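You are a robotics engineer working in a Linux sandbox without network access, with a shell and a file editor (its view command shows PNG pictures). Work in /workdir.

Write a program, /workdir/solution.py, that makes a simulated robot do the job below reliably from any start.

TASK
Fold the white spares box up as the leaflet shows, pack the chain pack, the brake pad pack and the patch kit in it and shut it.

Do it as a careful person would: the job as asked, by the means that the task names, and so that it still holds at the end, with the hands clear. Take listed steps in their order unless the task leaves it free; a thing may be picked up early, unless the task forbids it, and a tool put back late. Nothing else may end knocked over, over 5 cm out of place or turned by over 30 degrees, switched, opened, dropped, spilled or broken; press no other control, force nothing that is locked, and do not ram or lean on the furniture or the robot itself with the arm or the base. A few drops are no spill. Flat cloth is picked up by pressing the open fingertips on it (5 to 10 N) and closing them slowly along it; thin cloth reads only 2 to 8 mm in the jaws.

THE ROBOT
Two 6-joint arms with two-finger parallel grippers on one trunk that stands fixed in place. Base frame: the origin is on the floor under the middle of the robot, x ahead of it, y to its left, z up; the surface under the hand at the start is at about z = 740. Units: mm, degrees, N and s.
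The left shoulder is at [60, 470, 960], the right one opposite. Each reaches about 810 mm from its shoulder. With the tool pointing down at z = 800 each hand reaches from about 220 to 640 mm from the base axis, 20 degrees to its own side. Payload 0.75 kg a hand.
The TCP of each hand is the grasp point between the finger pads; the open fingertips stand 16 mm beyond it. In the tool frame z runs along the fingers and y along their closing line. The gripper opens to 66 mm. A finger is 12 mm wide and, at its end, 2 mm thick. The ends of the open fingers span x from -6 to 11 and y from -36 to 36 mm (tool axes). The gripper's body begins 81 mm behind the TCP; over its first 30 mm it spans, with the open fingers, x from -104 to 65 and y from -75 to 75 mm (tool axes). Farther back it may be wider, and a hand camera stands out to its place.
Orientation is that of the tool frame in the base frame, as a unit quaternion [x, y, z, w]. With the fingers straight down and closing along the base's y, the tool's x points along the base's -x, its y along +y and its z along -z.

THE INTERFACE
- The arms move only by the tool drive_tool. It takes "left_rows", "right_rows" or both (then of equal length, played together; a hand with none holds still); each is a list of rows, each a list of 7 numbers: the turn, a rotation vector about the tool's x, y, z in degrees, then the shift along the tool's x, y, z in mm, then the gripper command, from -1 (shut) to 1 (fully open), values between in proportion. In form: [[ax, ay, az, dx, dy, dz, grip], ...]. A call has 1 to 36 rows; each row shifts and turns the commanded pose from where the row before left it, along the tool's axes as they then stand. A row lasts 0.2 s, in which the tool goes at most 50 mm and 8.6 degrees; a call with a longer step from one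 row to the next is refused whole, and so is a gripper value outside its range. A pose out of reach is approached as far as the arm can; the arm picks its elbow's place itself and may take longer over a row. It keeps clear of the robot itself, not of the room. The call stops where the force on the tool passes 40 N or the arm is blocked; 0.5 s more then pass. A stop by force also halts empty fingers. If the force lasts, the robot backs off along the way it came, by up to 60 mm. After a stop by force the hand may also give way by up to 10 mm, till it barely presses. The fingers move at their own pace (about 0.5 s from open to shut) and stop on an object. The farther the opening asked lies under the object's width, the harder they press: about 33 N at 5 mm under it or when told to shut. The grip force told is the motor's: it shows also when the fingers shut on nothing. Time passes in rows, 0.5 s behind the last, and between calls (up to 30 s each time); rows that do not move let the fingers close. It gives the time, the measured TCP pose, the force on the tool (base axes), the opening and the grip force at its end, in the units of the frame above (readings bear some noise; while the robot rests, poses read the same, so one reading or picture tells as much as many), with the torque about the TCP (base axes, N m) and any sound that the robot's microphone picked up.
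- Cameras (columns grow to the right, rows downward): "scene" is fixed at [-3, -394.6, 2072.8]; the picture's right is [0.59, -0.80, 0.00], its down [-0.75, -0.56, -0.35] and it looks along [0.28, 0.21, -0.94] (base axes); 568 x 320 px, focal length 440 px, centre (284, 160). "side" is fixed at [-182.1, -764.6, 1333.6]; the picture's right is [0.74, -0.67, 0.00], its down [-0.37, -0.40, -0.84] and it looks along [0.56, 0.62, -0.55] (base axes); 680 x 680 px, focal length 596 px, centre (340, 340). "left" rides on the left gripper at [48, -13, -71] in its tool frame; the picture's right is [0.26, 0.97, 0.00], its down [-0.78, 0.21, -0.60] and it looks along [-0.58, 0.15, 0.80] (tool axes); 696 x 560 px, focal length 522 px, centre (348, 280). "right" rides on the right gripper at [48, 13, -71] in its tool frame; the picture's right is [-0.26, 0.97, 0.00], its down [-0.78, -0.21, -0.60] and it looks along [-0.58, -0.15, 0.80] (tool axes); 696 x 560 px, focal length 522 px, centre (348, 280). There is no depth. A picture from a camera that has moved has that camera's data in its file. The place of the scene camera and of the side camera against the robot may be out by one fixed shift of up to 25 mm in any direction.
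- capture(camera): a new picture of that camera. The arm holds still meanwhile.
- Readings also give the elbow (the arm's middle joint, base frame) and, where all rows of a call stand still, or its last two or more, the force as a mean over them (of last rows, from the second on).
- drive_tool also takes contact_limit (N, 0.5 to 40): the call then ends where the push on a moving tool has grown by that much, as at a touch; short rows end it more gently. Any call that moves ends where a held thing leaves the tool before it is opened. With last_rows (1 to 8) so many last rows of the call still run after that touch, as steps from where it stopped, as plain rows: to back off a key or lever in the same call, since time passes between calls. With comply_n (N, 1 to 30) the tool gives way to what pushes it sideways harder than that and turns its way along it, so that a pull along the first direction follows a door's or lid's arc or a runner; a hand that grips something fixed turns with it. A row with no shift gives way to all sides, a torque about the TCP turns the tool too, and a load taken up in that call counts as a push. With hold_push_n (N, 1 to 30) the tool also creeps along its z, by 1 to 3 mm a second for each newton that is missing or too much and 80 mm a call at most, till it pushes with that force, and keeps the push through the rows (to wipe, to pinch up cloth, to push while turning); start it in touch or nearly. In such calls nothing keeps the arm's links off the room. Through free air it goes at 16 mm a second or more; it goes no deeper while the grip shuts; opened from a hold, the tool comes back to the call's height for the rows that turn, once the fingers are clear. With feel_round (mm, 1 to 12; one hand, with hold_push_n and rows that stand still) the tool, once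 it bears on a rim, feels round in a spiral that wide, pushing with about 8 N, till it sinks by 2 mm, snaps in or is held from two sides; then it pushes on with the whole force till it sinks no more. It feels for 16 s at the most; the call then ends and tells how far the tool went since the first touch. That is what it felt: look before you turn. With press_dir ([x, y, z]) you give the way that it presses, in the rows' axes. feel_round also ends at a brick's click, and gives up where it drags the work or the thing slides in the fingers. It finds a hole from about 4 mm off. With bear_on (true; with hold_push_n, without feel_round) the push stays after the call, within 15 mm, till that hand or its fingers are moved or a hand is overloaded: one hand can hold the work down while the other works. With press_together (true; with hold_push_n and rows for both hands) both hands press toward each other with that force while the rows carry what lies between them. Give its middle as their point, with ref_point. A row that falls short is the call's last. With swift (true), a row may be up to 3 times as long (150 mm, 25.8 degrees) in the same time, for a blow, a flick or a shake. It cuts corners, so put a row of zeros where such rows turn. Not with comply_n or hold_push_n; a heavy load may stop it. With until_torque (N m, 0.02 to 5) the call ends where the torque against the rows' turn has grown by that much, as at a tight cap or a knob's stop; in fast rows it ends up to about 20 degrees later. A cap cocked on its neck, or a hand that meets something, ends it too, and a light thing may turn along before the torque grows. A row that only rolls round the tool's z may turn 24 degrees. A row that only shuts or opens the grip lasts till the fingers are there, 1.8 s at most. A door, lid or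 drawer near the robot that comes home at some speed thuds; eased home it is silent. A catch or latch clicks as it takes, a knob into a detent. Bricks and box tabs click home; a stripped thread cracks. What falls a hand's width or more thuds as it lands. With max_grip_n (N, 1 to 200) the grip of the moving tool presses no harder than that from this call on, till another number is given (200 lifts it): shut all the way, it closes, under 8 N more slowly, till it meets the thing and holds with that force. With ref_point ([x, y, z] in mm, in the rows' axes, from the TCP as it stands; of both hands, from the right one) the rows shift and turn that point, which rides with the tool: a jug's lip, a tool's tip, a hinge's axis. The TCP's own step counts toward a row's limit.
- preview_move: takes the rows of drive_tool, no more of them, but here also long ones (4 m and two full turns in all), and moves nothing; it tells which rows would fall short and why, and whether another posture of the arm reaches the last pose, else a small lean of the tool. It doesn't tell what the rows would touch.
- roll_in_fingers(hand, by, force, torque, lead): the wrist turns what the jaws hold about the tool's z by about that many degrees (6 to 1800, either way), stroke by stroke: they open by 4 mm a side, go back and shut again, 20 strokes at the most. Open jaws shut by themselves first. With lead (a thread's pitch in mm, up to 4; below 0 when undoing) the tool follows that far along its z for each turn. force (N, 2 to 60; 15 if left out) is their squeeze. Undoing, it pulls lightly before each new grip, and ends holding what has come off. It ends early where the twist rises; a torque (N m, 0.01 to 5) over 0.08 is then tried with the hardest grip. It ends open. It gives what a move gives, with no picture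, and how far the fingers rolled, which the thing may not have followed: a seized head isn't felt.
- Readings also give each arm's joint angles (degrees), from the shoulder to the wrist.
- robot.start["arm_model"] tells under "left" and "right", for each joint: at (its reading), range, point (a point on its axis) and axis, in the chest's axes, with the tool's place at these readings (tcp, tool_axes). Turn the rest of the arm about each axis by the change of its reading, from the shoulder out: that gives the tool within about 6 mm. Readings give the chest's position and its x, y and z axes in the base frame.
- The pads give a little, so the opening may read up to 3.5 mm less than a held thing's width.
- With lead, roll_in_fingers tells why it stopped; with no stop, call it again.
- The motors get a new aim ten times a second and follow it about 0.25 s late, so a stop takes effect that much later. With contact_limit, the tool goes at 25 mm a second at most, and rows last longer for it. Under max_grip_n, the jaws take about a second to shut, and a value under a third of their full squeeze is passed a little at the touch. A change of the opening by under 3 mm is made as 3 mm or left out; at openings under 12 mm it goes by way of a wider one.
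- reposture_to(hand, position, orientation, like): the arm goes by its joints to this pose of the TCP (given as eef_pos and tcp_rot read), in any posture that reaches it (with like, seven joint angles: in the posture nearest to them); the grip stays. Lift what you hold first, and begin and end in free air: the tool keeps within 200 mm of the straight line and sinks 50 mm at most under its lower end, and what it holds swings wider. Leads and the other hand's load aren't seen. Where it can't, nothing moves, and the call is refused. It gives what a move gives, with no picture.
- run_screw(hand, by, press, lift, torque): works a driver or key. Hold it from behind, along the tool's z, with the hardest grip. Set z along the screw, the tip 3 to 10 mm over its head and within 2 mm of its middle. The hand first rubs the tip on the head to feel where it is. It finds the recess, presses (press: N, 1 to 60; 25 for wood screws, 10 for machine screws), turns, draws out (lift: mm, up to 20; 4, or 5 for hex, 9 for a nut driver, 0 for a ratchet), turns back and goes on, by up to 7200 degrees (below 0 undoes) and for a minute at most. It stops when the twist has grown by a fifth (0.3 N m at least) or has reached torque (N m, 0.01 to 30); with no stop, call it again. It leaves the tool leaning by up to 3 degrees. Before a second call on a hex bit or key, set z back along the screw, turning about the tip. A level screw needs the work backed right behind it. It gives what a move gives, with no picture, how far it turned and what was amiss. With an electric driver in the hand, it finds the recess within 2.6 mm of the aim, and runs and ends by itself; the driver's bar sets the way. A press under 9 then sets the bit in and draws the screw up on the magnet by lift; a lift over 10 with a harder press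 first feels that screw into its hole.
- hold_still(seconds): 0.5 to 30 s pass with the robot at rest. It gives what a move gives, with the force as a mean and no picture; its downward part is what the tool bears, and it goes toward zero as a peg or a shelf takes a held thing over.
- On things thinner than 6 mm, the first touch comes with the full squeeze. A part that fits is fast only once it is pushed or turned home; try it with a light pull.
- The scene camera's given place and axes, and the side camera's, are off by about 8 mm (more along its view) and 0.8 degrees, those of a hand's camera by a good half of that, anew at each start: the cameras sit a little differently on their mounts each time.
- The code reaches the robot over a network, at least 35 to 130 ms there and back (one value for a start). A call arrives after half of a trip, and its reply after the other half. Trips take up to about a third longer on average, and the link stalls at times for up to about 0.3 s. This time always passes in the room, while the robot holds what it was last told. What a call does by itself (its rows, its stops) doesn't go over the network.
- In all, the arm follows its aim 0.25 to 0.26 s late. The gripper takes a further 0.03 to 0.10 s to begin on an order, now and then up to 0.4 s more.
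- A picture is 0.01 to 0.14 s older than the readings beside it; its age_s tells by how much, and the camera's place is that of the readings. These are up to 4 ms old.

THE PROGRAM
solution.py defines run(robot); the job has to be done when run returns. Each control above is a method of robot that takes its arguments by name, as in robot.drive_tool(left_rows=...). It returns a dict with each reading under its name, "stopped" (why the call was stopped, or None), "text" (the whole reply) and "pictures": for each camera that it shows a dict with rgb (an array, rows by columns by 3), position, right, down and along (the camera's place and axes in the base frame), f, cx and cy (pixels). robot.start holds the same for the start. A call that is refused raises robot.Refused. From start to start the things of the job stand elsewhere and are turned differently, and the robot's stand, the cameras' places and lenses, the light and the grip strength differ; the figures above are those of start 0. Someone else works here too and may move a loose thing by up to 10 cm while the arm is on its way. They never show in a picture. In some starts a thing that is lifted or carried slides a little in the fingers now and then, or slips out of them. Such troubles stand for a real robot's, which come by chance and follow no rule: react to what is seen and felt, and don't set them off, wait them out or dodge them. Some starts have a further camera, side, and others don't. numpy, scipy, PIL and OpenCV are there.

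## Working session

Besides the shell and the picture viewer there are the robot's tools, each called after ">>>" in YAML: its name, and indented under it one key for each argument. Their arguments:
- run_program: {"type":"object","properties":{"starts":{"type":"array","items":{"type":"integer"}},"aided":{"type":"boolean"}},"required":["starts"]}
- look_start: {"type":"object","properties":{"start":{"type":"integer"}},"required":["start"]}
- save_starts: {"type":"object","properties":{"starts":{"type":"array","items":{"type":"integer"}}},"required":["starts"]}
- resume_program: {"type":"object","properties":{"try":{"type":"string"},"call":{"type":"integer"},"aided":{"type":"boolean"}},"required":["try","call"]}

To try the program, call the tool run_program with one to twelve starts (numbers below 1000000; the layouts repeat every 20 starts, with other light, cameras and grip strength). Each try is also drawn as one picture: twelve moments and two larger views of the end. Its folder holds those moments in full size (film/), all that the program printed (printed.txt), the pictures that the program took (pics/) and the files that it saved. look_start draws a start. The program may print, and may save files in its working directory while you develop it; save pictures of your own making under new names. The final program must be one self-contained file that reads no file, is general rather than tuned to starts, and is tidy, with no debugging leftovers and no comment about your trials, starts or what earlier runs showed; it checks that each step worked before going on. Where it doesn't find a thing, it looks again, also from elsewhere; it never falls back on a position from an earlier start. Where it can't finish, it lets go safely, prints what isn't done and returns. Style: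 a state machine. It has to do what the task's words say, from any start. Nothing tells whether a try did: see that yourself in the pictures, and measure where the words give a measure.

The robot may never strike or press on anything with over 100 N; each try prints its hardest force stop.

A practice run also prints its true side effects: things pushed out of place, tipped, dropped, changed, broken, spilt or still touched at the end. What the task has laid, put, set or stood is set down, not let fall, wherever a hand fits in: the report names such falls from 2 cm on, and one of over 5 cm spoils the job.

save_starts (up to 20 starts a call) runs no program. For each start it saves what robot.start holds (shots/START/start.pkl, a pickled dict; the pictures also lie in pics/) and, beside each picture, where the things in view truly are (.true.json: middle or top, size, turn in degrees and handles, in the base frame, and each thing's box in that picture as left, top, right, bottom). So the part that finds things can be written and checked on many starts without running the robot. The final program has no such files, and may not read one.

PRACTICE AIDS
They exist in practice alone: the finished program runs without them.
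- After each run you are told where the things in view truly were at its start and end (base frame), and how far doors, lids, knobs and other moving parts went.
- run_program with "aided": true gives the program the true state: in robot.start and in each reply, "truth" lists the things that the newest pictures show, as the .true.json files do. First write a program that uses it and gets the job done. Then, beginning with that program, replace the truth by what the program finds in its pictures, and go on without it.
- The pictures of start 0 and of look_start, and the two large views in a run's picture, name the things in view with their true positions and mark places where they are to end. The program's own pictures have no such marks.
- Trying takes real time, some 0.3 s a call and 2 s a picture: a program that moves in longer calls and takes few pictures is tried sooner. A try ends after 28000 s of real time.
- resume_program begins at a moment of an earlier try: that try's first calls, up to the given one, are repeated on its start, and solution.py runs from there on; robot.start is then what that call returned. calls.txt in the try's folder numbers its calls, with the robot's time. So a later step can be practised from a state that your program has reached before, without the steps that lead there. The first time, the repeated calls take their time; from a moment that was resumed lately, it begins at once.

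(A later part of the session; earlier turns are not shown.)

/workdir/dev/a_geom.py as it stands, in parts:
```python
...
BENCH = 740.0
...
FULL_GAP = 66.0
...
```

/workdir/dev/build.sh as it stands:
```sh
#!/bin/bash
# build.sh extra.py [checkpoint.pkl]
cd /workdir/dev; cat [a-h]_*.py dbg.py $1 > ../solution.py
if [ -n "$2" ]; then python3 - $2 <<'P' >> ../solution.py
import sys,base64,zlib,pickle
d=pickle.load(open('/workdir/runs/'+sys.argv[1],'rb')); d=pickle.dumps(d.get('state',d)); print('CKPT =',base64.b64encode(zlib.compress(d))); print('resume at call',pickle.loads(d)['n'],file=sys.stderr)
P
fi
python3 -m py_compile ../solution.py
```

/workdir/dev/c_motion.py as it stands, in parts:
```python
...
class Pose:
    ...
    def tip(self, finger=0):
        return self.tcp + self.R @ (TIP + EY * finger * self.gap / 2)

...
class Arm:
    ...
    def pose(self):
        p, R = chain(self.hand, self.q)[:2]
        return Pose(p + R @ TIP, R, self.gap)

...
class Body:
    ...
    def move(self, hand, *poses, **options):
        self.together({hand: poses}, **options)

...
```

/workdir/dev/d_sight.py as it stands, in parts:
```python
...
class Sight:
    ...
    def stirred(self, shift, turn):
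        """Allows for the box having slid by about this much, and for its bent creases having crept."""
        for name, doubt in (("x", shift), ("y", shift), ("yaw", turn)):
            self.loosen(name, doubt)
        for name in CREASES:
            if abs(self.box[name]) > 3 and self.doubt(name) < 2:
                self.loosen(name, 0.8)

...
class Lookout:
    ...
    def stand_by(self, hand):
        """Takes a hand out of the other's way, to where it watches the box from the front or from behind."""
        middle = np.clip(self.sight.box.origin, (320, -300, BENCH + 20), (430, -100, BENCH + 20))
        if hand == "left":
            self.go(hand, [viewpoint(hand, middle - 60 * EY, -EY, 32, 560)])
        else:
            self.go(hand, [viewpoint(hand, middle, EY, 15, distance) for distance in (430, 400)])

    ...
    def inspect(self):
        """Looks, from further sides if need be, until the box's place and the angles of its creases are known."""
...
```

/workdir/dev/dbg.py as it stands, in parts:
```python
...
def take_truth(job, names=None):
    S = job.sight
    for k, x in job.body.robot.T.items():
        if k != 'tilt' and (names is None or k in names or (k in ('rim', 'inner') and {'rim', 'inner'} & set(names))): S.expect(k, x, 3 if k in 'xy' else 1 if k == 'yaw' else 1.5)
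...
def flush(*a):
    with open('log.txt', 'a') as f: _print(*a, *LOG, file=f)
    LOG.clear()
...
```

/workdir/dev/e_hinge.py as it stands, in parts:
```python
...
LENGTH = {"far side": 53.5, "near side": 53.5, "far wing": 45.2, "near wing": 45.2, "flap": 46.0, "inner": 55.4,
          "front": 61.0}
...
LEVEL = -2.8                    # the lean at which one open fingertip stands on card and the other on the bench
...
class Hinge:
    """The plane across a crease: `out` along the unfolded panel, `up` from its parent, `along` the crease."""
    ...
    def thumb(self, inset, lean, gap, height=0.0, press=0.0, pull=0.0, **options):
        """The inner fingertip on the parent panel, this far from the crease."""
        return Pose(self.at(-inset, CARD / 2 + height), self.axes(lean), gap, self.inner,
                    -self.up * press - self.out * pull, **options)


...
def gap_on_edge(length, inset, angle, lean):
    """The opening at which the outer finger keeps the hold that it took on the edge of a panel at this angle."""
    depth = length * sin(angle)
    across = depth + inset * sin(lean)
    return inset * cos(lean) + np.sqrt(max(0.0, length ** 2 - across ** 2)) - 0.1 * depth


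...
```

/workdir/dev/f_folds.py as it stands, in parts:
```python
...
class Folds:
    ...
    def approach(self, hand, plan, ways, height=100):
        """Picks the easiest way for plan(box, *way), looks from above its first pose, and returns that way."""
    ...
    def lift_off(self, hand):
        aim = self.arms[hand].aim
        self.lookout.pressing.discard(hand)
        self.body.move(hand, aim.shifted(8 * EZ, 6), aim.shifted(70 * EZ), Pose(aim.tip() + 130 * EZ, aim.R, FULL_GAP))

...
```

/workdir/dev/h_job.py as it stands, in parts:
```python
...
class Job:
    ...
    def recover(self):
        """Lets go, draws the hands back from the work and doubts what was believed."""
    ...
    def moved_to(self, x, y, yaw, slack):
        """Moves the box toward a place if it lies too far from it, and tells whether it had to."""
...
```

```bash
cd /workdir/dev; cat > z.py <<'E'
def stroke(self, name, level=LEVEL, squeeze=12, over=9, rows=6, along=0, flip=None, slant=0, press=22, top=24, target=27, pull=0, ins=11, fade=6):
    arm, work, length = self.arms["right"], self.body.work, LENGTH[name]
    plan=lambda h,_: [h.thumb(8, LEVEL, FULL_GAP), h.thumb(8, 44, 40)]
    ways=[(0, along, f, slant) for f in ((1,-1) if flip is None else (flip,))]
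    way=self.approach("right", lambda box,*way: plan(Hinge(box,name,*way),0), ways); hinge=Hinge(self.sight.box,name,*way); angle=0
    inset = min(FULL_GAP - 4.5 - gap_on_edge(length, 0, angle, 0), ins)
    gap = gap_on_edge(length, inset, angle, level); wide = min(FULL_GAP, gap + 5)
    self.sight.stirred(8, 2)
    self.body.move("right", hinge.thumb(inset, level, wide, 22), hinge.thumb(inset, level, wide, 10, pace=12), hinge.thumb(inset, level, wide, 6, pace=6))
    work("right", hinge.thumb(inset, level, wide, pace=4), hinge.thumb(inset, level, wide, press=press))
    press += np.clip(target - arm.force[2], -8, 10)
    def now():
        P=arm.pose(); z=P.R[:,2]; T=self.body.robot.T
        return f"L{np.degrees(np.arctan2(z@hinge.out,-z@hinge.up)):.1f} h{P.tip(hinge.inner)[2]-BENCH:.1f} A{(P.tip(hinge.inner)-hinge.origin)@hinge.out:.0f} g{arm.gap:.0f}N{arm.squeeze:.0f}F{arm.force[2]:.0f}"
    work("right", hinge.thumb(inset, level, gap, press=press, grip=wide), hinge.thumb(inset, level, gap, press=press, grip=gap - 14), max_grip_n=squeeze)
    slid = gap - arm.gap; a=now()
    leans = np.r_[np.linspace(level, 14, rows+1)[1:], np.linspace(14, top, 3)[1:]]
    gaps = [gap_on_edge(length, inset, angle, lean) - slid for lean in leans]
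    work("right", *(hinge.thumb(inset, lean, g, press=press - lean / fade, pull=pull, grip=max(0, g - over)) for lean, g in zip(leans, gaps)))
    T=self.body.robot.T; res=f"{way[1]} {a} | {now()} => {T['rim']+T['inner']:.0f}"
    work("right", hinge.thumb(inset, top, arm.gap, press=5, grip=arm.gap), *(hinge.thumb(inset, top - 10 * t, arm.gap + (FULL_GAP - arm.gap) * t, press=4) for t in (0.5, 1, 1)),
         hinge.thumb(inset, top - 15, FULL_GAP, 15), hinge.thumb(inset, 5, FULL_GAP, 60), max_grip_n=200)
    return res
V=[{}, dict(level=-5), dict(level=-0.5), dict(squeeze=18,over=12), dict(rows=2), dict(rows=12), dict(flip=1), dict(flip=-1), dict(target=35,press=28), dict(target=18,press=14), dict(slant=12), dict(slant=-12), dict(along=53), dict(pull=-6), dict(pull=6)]
def begin(job):
    job.folds.lift_off('left') if 'left' in job.lookout.pressing else None
    job.lookout.stand_by('left')
    for v in V:
        try:
            job.lookout.inspect(); take_truth(job,('rim','inner'))
            if job.moved_to(370,-246,0,22): job.lookout.inspect()
            flush('##',v,stroke(job.folds,'inner',**v))
        except Setback as e: flush('##',v,e); job.recover()
    return True
E
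./build.sh z.py 082_start5/ck_rim.pkl
```

```text
resume at call 215
```

>>> resume_program:
  try: "082_start5"
  call: 215
  aided: true

```text
start 5: the program ran to its end; ended at 835 s after 172 calls; force stops 0; side effects: none; picture: runs/087_start5/film.png
truly, at the start (base frame, mm): white spares box middle [453.0, -96.0, 741.0], turned -169.0 degrees; chain pack middle [480.0, 256.0, 759.0], turned -94.0 degrees; white spares box inside top [453.0, -98.0, 743.0], turned -169.0 degrees; brake pad pack middle [393.0, 264.0, 758.0], turned -97.0 degrees; patch kit middle [308.0, 272.0, 758.0], turned -101.0 degrees; spares board middle [393.0, 264.0, 744.0], turned -95.0 degrees; white spares box right front ear middle [312.0, -14.0, 741.0], turned to -0.0 degrees (shut 90.0, open 0.0); white spares box right side middle [332.0, -119.0, 741.0], turned to 0.0 degrees (shut 90.0, open 0.0); white spares box inner wall middle [421.0, 68.0, 741.0], turned to -0.0 degrees (shut 90.0, open 0.0); white spares box wall top middle [427.0, 39.0, 741.0], turned to -0.0 degrees (shut 90.0, open 0.0); white spares box right back ear middle [352.0, -225.0, 741.0], turned to 0.0 degrees (shut 90.0, open 0.0); white spares box front wall middle [432.0, 10.0, 741.0], turned to -0.0 degrees (shut 90.0, open 0.0); white spares box left front ear middle [553.0, 32.0, 741.0], turned to -0.0 degrees (shut 90.0, open 0.0); white spares box back wall middle [473.0, -203.0, 741.0], turned to -0.0 degrees (shut 90.0, open 0.0); white spares box right lid wing middle [382.0, -328.0, 741.0], turned to 0.0 degrees (shut 90.0, open 0.0); white spares box left side middle [574.0, -73.0, 741.0], turned to 0.0 degrees (shut 90.0, open 0.0)
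truly, at the end (base frame, mm): white spares box middle [366.0, -267.0, 742.0], turned -179.0 degrees; chain pack middle [480.0, 256.0, 759.0], turned -94.0 degrees; white spares box inside top [366.0, -269.0, 743.0], turned -179.0 degrees; brake pad pack middle [393.0, 264.0, 758.0], turned -97.0 degrees; patch kit middle [308.0, 272.0, 758.0], turned -101.0 degrees; white spares box inner wall middle [362.0, -100.0, 746.0], turned to 9.5 degrees (shut 90.0, open 0.0); white spares box wall top middle [363.0, -129.0, 742.0], turned to 0.2 degrees (shut 90.0, open 0.0); white spares box front wall middle [364.0, -159.0, 742.0], turned to -0.1 degrees (shut 90.0, open 0.0); white spares box left front ear middle [431.0, -186.0, 768.0], turned to 88.1 degrees (shut 90.0, open 0.0); white spares box right front ear middle [295.0, -190.0, 770.0], turned to 88.0 degrees (shut 90.0, open 0.0); white spares box left side middle [463.0, -265.0, 768.0], turned to 89.9 degrees (shut 90.0, open 0.0); white spares box right side middle [268.0, -270.0, 768.0], turned to 86.3 degrees (shut 90.0, open 0.0); white spares box left back ear middle [435.0, -342.0, 768.0], turned to 93.0 degrees (shut 90.0, open 0.0); white spares box right back ear middle [299.0, -346.0, 770.0], turned to 92.9 degrees (shut 90.0, open 0.0); white spares box back wall middle [369.0, -375.0, 742.0], turned to 0.0 degrees (shut 90.0, open 0.0); spares board middle [393.0, 264.0, 744.0], turned -95.0 degrees
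truly, parts that move: white spares box right front ear turns from 90 (shut) to 0 (open) degrees: -0 at the start, -19.6 to 149.6 on the way, 88 at the end; white spares box right side turns from 90 (shut) to 0 (open) degrees: 0 at the start, 0 to 144.8 on the way, 86.3 at the end; white spares box inner wall turns from 90 (shut) to 0 (open) degrees: -0 at the start, -0 to 26.2 on the way, 9.5 at the end; white spares box wall top turns from 90 (shut) to 0 (open) degrees: -0 at the start, -0.6 to 12.9 on the way, 0.2 at the end; white spares box right back ear turns from 90 (shut) to 0 (open) degrees: 0 at the start, -19.9 to 157.5 on the way, 92.9 at the end; white spares box front wall turns from 90 (shut) to 0 (open) degrees: -0 at the start, -2.4 to 0.7 on the way, -0.1 at the end; white spares box left front ear turns from 90 (shut) to 0 (open) degrees: -0 at the start, -63 to 149.7 on the way, 88.1 at the end; white spares box back wall turns from 90 (shut) to 0 (open) degrees: -0 at the start, -0.7 to 0.4 on the way, 0 at the end
```

```bash
cd /workdir/dev; grep '##' ../runs/087_start5/log.txt | cut -c1-150
```

```text
## {} 1 L-2.6 h0.9 A-5 g59N10F14 | L23.7 h3.0 A-4 g52N7F10 => 27
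## {'level': -5} 1 L-3.2 h1.2 A10 g48N3F14 | L23.8 h2.6 A1 g38N0F9 => 0
## {'level': -0.5} 1 L-0.4 h1.0 A-7 g61N10F19 | L23.5 h3.0 A-7 g53N0F14 => 0
## {'squeeze': 18, 'over': 12} 1 L-2.3 h1.7 A-1 g55N16F17 | L23.6 h4.4 A-2 g48N9F14 => 26
## {'rows': 2} 1 L-2.3 h1.2 A-2 g56N10F15 | L24.1 h3.1 A-4 g54N10F12 => 29
## {'rows': 12} 1 L-2.3 h1.1 A-2 g57N10F18 | L23.7 h2.9 A-5 g54N10F13 => 30
## {'flip': 1} 1 L-2.5 h1.0 A-3 g56N9F16 | L23.9 h2.9 A-4 g54N10F11 => 31
## {'flip': -1} the place is out of reach
## {'target': 35, 'press': 28} 1 L-2.3 h1.4 A-2 g56N10F31 | L24.0 h3.2 A-3 g54N7F18 => 33
## {'target': 18, 'press': 14} 1 L-2.1 h2.2 A0 g54N10F8 | L23.9 h4.2 A-1 g48N12F8 => 32
## {'slant': 12} 1 L-2.1 h2.6 A2 g54N10F19 | L23.8 h4.5 A-1 g53N10F12 => 34
## {'slant': -12} 1 L-2.3 h3.2 A-3 g59N10F24 | L24.0 h5.5 A-0 g51N5F10 => 35
## {'along': 53} 1 L-2.4 h2.9 A-3 g61N10F17 | L23.9 h4.2 A-1 g54N5F9 => 35
## {'pull': -6} 1 L-2.6 h2.0 A-5 g58N10F18 | L24.0 h4.5 A2 g50N4F9 => 35
## {'pull': 6} 1 L-2.3 h1.3 A-4 g58N10F19 | L23.4 h2.8 A-9 g54N7F16 => 37
```

```bash
cd /workdir/dev; ls; wc -l [a-h]_*.py dbg.py; cat build.sh; cat dbg.py; cat pr.sh
```

```text
a_geom.py
b_vision.py
b_wpacks.py
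base0.py
bench.py
build.sh
c_motion.py
crops.py
d_sight.py
dbg.py
e1.py
e2.py
e3.py
e4.py
e5.py
e6.py
e7.py
e_hinge.py
f_folds.py
fitblank.py
fitfinger.py
g_pack.py
h_job.py
kin.py
lib1.py
mont.py
old_b_vision_c10.py.txt
old_b_vision_c8.py.txt
old_d_sight_c8.py.txt
old_f_folds_c7.py.txt
p_arm.py
p_look.py
p_look2.py
pr.sh
replay.py
s1.py
s2.py
scan.py
sub.py
t_err.py
t_err2.py
t_err3.py
t_kp.py
t_kp2.py
t_kp3.py
t_lag.py
t_lag2.py
t_start.py
util.py
x1.py
x2.py
x3.py
y0.py
y1.py
y2.py
z.py
zoom.py
   232 a_geom.py
   311 b_vision.py
    76 b_wpacks.py
   228 c_motion.py
   235 d_sight.py
    93 e_hinge.py
   423 f_folds.py
   132 g_pack.py
   215 h_job.py
   151 dbg.py
  2096 total
#!/bin/bash
# build.sh extra.py [checkpoint.pkl]
cd /workdir/dev; cat [a-h]_*.py dbg.py $1 > ../solution.py
if [ -n "$2" ]; then python3 - $2 <<'P' >> ../solution.py
import sys,base64,zlib,pickle
d=pickle.load(open('/workdir/runs/'+sys.argv[1],'rb')); d=pickle.dumps(d.get('state',d)); print('CKPT =',base64.b64encode(zlib.compress(d))); print('resume at call',pickle.loads(d)['n'],file=sys.stderr)
P
fi
python3 -m py_compile ../solution.py


# ---- development helpers
import base64, json, pickle, time, zlib
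from PIL import Image
np.set_printoptions(suppress=True, precision=1, linewidth=200)
TRUE_NAMES = {'front wall': 'front', 'wall top': 'rim', 'inner wall': 'inner', 'back wall': 'back', 'lid': 'lid', 'lid flap': 'flap',
              'left side': 'far side', 'right side': 'near side', 'left front ear': 'far front ear', 'left back ear': 'far back ear',
              'right front ear': 'near front ear', 'right back ear': 'near back ear', 'left lid wing': 'far wing', 'right lid wing': 'near wing'}
SHORT = {n: ''.join(w[0] for w in n.split()).upper() if ' ' in n else n for n in CREASES}
def true_values(things):
    v = {}; piv = {}
    for t in things or []:
        n = t['name'].replace('white spares box', '').strip()
        if n == '' and 'centre' in t:
            v.update(x=t['centre'][0], y=t['centre'][1], yaw=wrap(t['yaw'] + 180), tilt=t['tilt'])
        elif n in TRUE_NAMES: v[TRUE_NAMES[n]] = t['now']; piv[TRUE_NAMES[n]] = np.array(t['pivot'])
    if 'x' in v and not v['tilt']:
        b = Box(**{k: x for k, x in v.items() if k != 'tilt'})
        P = [(b.crease(n)[0][:2], p[:2], b.crease(n)[1][:2]) for n, p in piv.items() if n in ('front', 'back', 'far side', 'near side') or
             (abs(v.get('back', 9)) + abs(v.get('lid', 9)) < 1 and n in ('lid', 'flap', 'far wing', 'near wing'))]
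        A = [[1, 0, 0], [0, 1, 0], [0, 0, 1]]; y = [0, 0, 0]
        for m, p, a in P:
            d = m - b.origin[:2]
            for nrm in [vec(-a[1], a[0])] + ([a] if abs((p - m) @ a) < 3 else []):
                A.append([*nrm, np.radians(nrm @ (-d[1], d[0]))]); y.append((p - m) @ nrm)
        s = np.linalg.lstsq(np.array(A), np.array(y), rcond=None)[0]
        v['x'] += s[0]; v['y'] += s[1]; v['yaw'] += s[2]
    return v
def brief(v):
    return ' '.join(f"{SHORT.get(k,k)}={x:.0f}" for k, x in v.items() if k in ('x', 'y', 'yaw') or (k not in ('z','roll','pitch') and abs(x) > 1.5))
def overlay(fit):
    fit.apply(np.r_[fit.values - fit.prior, np.zeros(6 * len(fit.views))]); ims = []; n = 0
    for view, e in zip(fit.views, fit.edges):
        im = np.ascontiguousarray((view.rgb * np.where(view.hidden > 0, .7, 1)[..., None]).astype(np.uint8))
        for i, q in enumerate(view.project(place(fit.box, e.panel, e.flat))):
            c = ((255, 0, 0) if e.polarity[i] else (255, 0, 255)) if not fit.hit[n + i] else (0, 200, 0) if e.polarity[i] else (0, 120, 255)
            cv2.circle(im, (int(q[0]), int(q[1])), 2 if view.rgb.shape[0] > 400 else 0, c, -1)
        n += len(e.panel); ims.append(im)
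    return ims


class Spy:
    """Wraps the robot: keeps the newest truth and counts calls."""
    def __init__(s, robot):
        s.r = robot; s.start = robot.start; s.Refused = robot.Refused; s.T = {}; s.last = robot.start; s.things = {}; s.n = 0; s.pic = None
        s.see(robot.start)
    def see(s, reply):
        s.fresh = true_values(reply.get('truth')); s.T.update(s.fresh)
        for t in reply.get('truth') or []: s.things[t['name']] = t
        return reply
    def capture(s, camera): s.n += 1; r = s.see(s.r.capture(camera=camera)); s.pic = r['pictures'][camera]; return r
    def drive_tool(s, **k): s.n += 1; s.last = s.see(s.r.drive_tool(**k)); return s.last
    def hold_still(s, **k): s.n += 1; s.last = s.see(s.r.hold_still(**k)); return s.last
    def reposture_to(s, **k): s.n += 1; s.last = s.see(s.r.reposture_to(**k)); return s.last
    def __getattr__(s, n): return getattr(s.r, n)

def state_of(job):
    S = job.sight
    return dict(n=job.body.robot.n, T=dict(job.body.robot.T), sight={k: copy.deepcopy(v) for k, v in S.__dict__.items() if k not in ('body', 'look', 'fit')},
                job={k: copy.deepcopy(v) for k, v in job.__dict__.items() if isinstance(v, (dict, list, set, int, float, str, tuple, np.ndarray)) and k not in ('arms',)},
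                arms={h: {k: (dict(v.__dict__) if k == 'aim' else copy.deepcopy(v)) for k, v in a.__dict__.items()} for h, a in job.body.arms.items()})
def load_state(job, st):
    job.sight.guesses = []
    job.body.robot.n = st['n']; job.body.robot.T = {**st['T'], **job.body.robot.T}; job.sight.__dict__.update(st['sight']); job.__dict__.update(st['job'])
    for h, a in job.body.arms.items():
        for k, v in st['arms'][h].items():
            if k == 'aim': a.aim.__dict__.update(v)
            else: setattr(a, k, v)
def checkpoint(job, name):
    pickle.dump(state_of(job), open(f'ck_{name}.pkl', 'wb')); flush(f'== {name} @{job.body.robot.n} t={job.body.robot.last["time_s"]:.0f}')
def restore(job):
    if 'CKPT' in globals(): load_state(job, pickle.loads(zlib.decompress(base64.b64decode(CKPT)))); return True
def errors_of(job, k=1):
    S, T = job.sight, job.body.robot.T
    err = {n: S.box[n] - x for n, x in T.items() if n not in ('tilt', 'inner')}
    if 'inner' in T: err['inner'] = bend(S.box, 'inner') - T['inner'] - T['rim']
    return {n: e for n, e in err.items() if abs(e) > max(k * (11 if n in 'xy' else 2.2 if n == 'yaw' else 10 if n == 'rim' else 5), 3 * S.doubt(n))}
def take_truth(job, names=None):
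    S = job.sight
    for k, x in job.body.robot.T.items():
        if k != 'tilt' and (names is None or k in names or (k in ('rim', 'inner') and {'rim', 'inner'} & set(names))): S.expect(k, x, 3 if k in 'xy' else 1 if k == 'yaw' else 1.5)
def shorten(e): return ' '.join(f'{SHORT.get(k,k)}{x:+.0f}' for k, x in e.items())
def watch(job, fix=True):
    """Logs each look and each act; with the truth at hand it reports errors and (fix) mends gross ones."""
    S, r, look, inspect = job.sight, job.body.robot, job.sight.look, job.lookout.inspect
    def spy_look(*cameras, **k):
        st = state_of(job); shots = {c: r.capture(camera=c) for c in cameras}; r.capture = lambda camera: shots[camera]
        try: ok = look(*cameras, **k)
        finally: del r.capture
        pics = {c: {n: (cv2.imencode('.png', v)[1] if n == 'rgb' else v) for n, v in shot['pictures'][c].items()} for c, shot in shots.items()}
        pickle.dump(dict(state=st, pics=pics, kw=k, T=dict(r.T), ok=ok), open(f'look_{r.n:03d}.pkl', 'wb'))
        err = errors_of(job) if r.n > 12 else {}
        if ok is False or (ok and err and err.keys() != WRONG.keys()): log(f"<{r.n}{''.join(c[0] for c in cameras)}", shorten(err) if ok else 'NOFIT', '>')
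        if ok: WRONG.clear(); WRONG.update(err)
        return ok
    def spy_inspect():
        n = r.n
        try: inspect()
        finally:
            err = errors_of(job, 1.8)
            if err and fix: log('FIX', shorten(err)); take_truth(job, err)
            T = r.T or job.sight.box.values; new = {k: x for k, x in T.items() if abs(x - SEEN.get(k, 0)) > (4 if k in 'xy' else 2) and k not in ('z', 'roll', 'pitch')}; SEEN.update(new)
            flush(n, ACT[0], '>', ' '.join(f'{SHORT.get(k,k)}={x:.0f}' for k, x in new.items()), '|' * ((r.n - n) // 3 - 0)); ACT[0] = ''
    S.look = spy_look; job.lookout.inspect = spy_inspect
    def named(obj, name):
        f = getattr(obj, name)
        def g(*a, **k): ACT[0] += name[:5] + ' ' + (SHORT.get(a[0], a[0][:5]) + ' ' if a and isinstance(a[0], str) else ''); return f(*a, **k)
        setattr(obj, name, g)
    for name in 'thumb_stroke fold_over pinch_and_lean shove carry fold_ear lever_inner_wall roll_front lift_lid raise_lid shut_lid'.split(): named(job.folds, name)
WRONG, SEEN, ACT = {}, {}, ['']
LOG = []
def log(*a): LOG.append(' '.join(str(x) for x in a))
def flush(*a):
    with open('log.txt', 'a') as f: _print(*a, *LOG, file=f)
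    LOG.clear()
_print = print
def print(*a):
    if str(a[0]).startswith('Trying again'): log('!!', str(a[0]).split(': ', 1)[1][:110].replace('the force on the tool passed its limit at', 'FORCE'))
    else: _print(*a)
def where(self, H, name):
    arm = self.arms['right']; d = arm.pose().tip(H.inner) - H.origin
    T = self.body.robot.T; extra = f"{T['front']:.0f},{T['rim']:.0f},{T['inner']:.0f}" if name in ('inner', 'front') else f"{T.get(name, -1):.0f}"
    log(f"{extra}/g{arm.gap:.0f}/N{arm.squeeze:.0f}/A{d@H.out:.0f}/F{arm.force[2]:.0f}")
def show(self, k):
    T = self.body.robot.T; arm = self.arms['left']; P = arm.pose(); H = Hinge(self.sight.box, 'front'); a, b = (P.tip(f) - H.origin for f in (1, -1))
    lean = np.degrees(np.arctan2(P.R[:, 2] @ H.out, -P.R[:, 2] @ H.up))
    log(f"{k}:{T['front']:.0f},{T['rim']:.0f},{T['inner']:.0f}/{T['far side']:.0f},{T['near side']:.0f} g{arm.gap:.0f}N{arm.squeeze:.0f}i{b@H.up:.0f}")
JOB, LAGS = [], []
def begin(job): pass
STOP, FIX, SETBACKS, TURNS = "done", False, 12, MOST_TURNS
def run(robot):
    job = Job(Spy(robot)); watch(job, FIX); restore(job); JOB.append(job)
    globals()['MOST_TURNS'] = TURNS
    if 'CKPT' in globals(): job.turns.clear(); SEEN.update(job.body.robot.T)
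    if STOP != 'done': setattr(job, STOP, lambda: 'done')
    recover = job.recover; left = [SETBACKS]
    def limited():
        left[0] -= 1
        if left[0] <= 0: raise StopIteration
        recover()
    job.recover = limited; roll = job.folds.roll_front; rolls = []
    def few_rolls():
        rolls.append(1)
        if len(rolls) > 2: raise StopIteration
        return roll()
    job.folds.roll_front = few_rolls
    try:
        if not begin(job): job.run()
    except StopIteration: pass
    finally: flush(brief(job.body.robot.T)); pickle.dump(LAGS, open('lags.pkl', 'wb'))
#!/bin/bash
# pr.sh run [width] : the log
cut -c1-${2:-150} /workdir/runs/$1*/log.txt
```

```bash
cd /workdir/dev; cat h_job.py
```

```text
# ---------------------------------------------------------------- the job

SIDES = {"far side": (392, 22), "near side": (404, 14)}                          # the box's x for folding each, and its slack
EARS = {"far front ear": (78, 150, -30), "near front ear": (78, 150, 65),        # least angle, angle to turn it to,
        "far back ear": (88, 158, 65), "near back ear": (88, 158, 65)}           # and where the left hand is out of the way
WINGS = {"far wing": -18, "near wing": 6}                                        # the box's yaw for folding each
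STEPS = {"survey": "find the blank", "sides": "fold the side walls up", "ears": "turn the ears in",
         "rim": "crease the front wall", "front": "roll the front wall and lock its tabs",
         "wings": "fold the lid's wings", "flap": "fold the lid's flap", "lid": "raise the back wall and the lid",
         "packs": "pack the three spares", "shut": "shut the box"}
MOST_TURNS = 30


class Job:
    """The state machine. A state checks the box; it either names the next state, or acts once and is run again."""

    def __init__(self, robot):
        self.robot, self.body = robot, Body(robot)
        self.sight = Sight(self.body)
        self.lookout = Lookout(self.body, self.sight)
        self.folds, self.packing = Folds(self.lookout), Packing(self.lookout)
        self.state, self.turns, self.tries = "survey", Counter(), Counter()
        self.unsure, self.moves, self.held_at, self.locked, self.in_box = False, 0, None, False, []

    def run(self):
        while self.state != "done" and self.turns[self.state] < MOST_TURNS:
            self.turns[self.state] += 1
            try:
                if self.unsure:
                    self.lookout.inspect()
                self.unsure = self.state not in ("survey", "packs")
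                following = getattr(self, self.state)()
                if following:
                    self.state, self.unsure = following, False
                    checkpoint(self, following) #dev
            except (Setback, self.robot.Refused) as trouble:
                print(f"Trying again to {STEPS[self.state]}: {trouble}")
                self.moves = -isinstance(trouble, OutOfReach)
                self.recover()
        self.clear_away()
        if self.state == "done":
            print("The box is folded, packed and shut.")
        else:
            print("Not done:", "; ".join(list(STEPS.values())[list(STEPS).index(self.state):]) + ".")

    def recover(self):
        """Lets go, draws the hands back from the work and doubts what was believed."""
        self.lookout.pressing.clear()
        self.unsure = self.state != "survey"
        self.sight.stirred(10, 3)
        for hand, arm in self.body.arms.items():
            try:
                here = arm.pose()
                if here.tip()[2] < self.sight.headroom() - 10:
                    loose = Pose(here.tip(), here.R, here.gap, grip=min(FULL_GAP, here.gap + 15))
                    self.body.work(hand, loose, backed_off(loose, 50), backed_off(loose, 50).shifted(50 * EZ), max_grip_n=200)
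                self.body.anchor(hand)
            except (Setback, self.robot.Refused):
                continue

    def clear_away(self):
        if self.lookout.pressing:
            self.recover()
        for hand in HANDS:
            try:
                self.lookout.stand_by(hand)
            except (Setback, self.robot.Refused):
                self.recover()

    def moved_to(self, x, y, yaw, slack):
        """Moves the box toward a place if it lies too far from it, and tells whether it had to."""
        box = self.sight.box
        goal = box.but({"x": x, "y": y, "yaw": yaw})
        misses = {panel: np.linalg.norm((middle_of(goal, panel) - middle_of(box, panel))[:2]) for panel in ("lid", "front")}
        patience = np.interp(self.moves, (-1, 0, 1, 7), (0.3, 1, 1, 3))
        if np.linalg.norm(goal.origin - box.origin) < slack * patience and abs(wrap(yaw - box["yaw"])) < max(5, slack / 5) * patience:
            self.moves = 0
            return False
        self.moves, self.unsure = self.moves + 1, True
        if max(box[side] for side in SIDES) > 55:
            self.folds.carry(x, y, yaw)
        else:
            leading = "lid" if y < box["y"] else "front"
            panel = leading if misses[leading] > 30 else max(misses, key=misses.get)
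            self.folds.shove(panel, middle_of(goal, panel))
        return True

    def survey(self):
        self.lookout.survey()
        return "sides"

    def sides(self):
        box = self.sight.box
        side = next((side for side in SIDES if box[side] < 85 and self.tries[side] < 2), None)
        if side is None:
            return "ears"
        if self.moved_to(SIDES[side][0], -222, 0, SIDES[side][1]):
            return None
        if box[side] < 36:
            self.folds.thumb_stroke(side)
        elif box[side] < 55:
            self.folds.fold_over(side, 120)
        else:
            self.folds.pinch_and_lean(side, 15)
            self.tries[side] += 1
        return None

    def ears(self):
        ear = next((ear for ear in EARS if self.sight.box[ear] < EARS[ear][0] and self.tries[ear] < 4), None)
        if "left" in self.lookout.pressing and (ear is None or EARS[ear][2] != self.held_at):
            self.folds.lift_off("left")
        if ear is None:
            return "rim"
        _, goal, self.held_at = EARS[ear]
        if "left" not in self.lookout.pressing:
            self.lookout.stand_by("left")
            if self.moved_to(370, -246, 0, 15):
                return None
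            self.lookout.stand_by("right")
            self.folds.hold_down((self.held_at, 175), "inner")
        self.folds.fold_ear(ear, goal + 4 * self.tries[ear])
        self.tries[ear] += 1
        return None

    def rim(self):
        """Bends the front wall's three creases while it lies flat, so that it rolls over by itself when it is raised."""
        box, folds = self.sight.box, self.folds
        rolled = bend(box, "inner") > 80
        if rolled and box["front"] > 25:
            return "front"
        self.lookout.stand_by("left")
        if self.moved_to(370, -246, 0, 25):
            return None
        if bend(box, "inner") < 9:
            folds.thumb_stroke("inner")
        elif rolled:
            folds.thumb_stroke("front")
        else:
            first = bend(box, "inner") < 36
            folds.pin(*(((0, 115), "front", 0, (25, 18), 20) if first else ((0, -10), "base", 36, (26, 18))))
            folds.lever_inner_wall(*((100, -42) if first else (160, 0)))
            folds.lift_off("right")
        return None

    def front(self):
        if self.locked:
            return "wings"
        if not self.moved_to(340, -128, -3, 10):
            self.locked = self.folds.roll_front()
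        return None

    def crease_lid_panel(self, name, goals):
        if self.sight.box[name] < 36:
            self.folds.thumb_stroke(name)
        else:
            self.folds.fold_over(name, np.interp(self.tries[name], (0, 1, 5), goals))
            self.tries[name] += 1

    def wings(self):
        wing = next((wing for wing in WINGS if self.sight.box[wing] < 88.5 - self.tries[wing] // 2), None)
        if wing is None:
            return "flap"
        if not self.moved_to(400, -140, WINGS[wing], 25):
            self.crease_lid_panel(wing, (160, 163, 175))
        return None

    def flap(self):
        if self.sight.box["flap"] > 70 - self.tries["flap"] // 2:
            return "lid"
        if not self.moved_to(380, -140, 0, 30):
            self.crease_lid_panel("flap", (132, 128, 140))
        return None

    def lid(self):
        box, holding = self.sight.box, "left" in self.lookout.pressing
        if box["back"] + box["lid"] > 33:
            return self.folds.lift_off("left") if holding else "packs"
        if not holding:
            if self.moved_to(345, -125, -3, 12):
                return None
            self.lookout.stand_by("right")
            self.folds.hold_down((0, 20), "base")
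        if box["back"] + box["lid"] < 15:
            self.folds.lift_lid()
        else:
            self.folds.raise_lid()
        return None

    def packs(self):
        name = next((name for name in BERTHS if name not in self.in_box), None)
        if name is None:
            self.in_box = [name for name in BERTHS if self.packing.packed(name)]
            return "shut" if len(self.in_box) == len(BERTHS) else None
        if self.moved_to(345, -125, -3, 45):
            return None
        self.lookout.stand_by("right")
        self.packing.pack(name)
        if self.packing.packed(name):
            self.in_box.append(name)
        return None

    def shut(self):
        box = self.sight.box
        if box["back"] > 80 and box["lid"] > 82:
            return "done"
        self.lookout.stand_by("left")
        if not self.moved_to(345, -125, -3, 45):
            self.folds.shut_lid()
        return None


def run(robot):
    Job(robot).run()
```

```bash
cd /workdir/dev; echo "STOP='done'" > z.py; ./build.sh z.py; ls ../runs | tail -5
```

```text
083_start4
084_start2
085_start4
086_start2
087_start5
```

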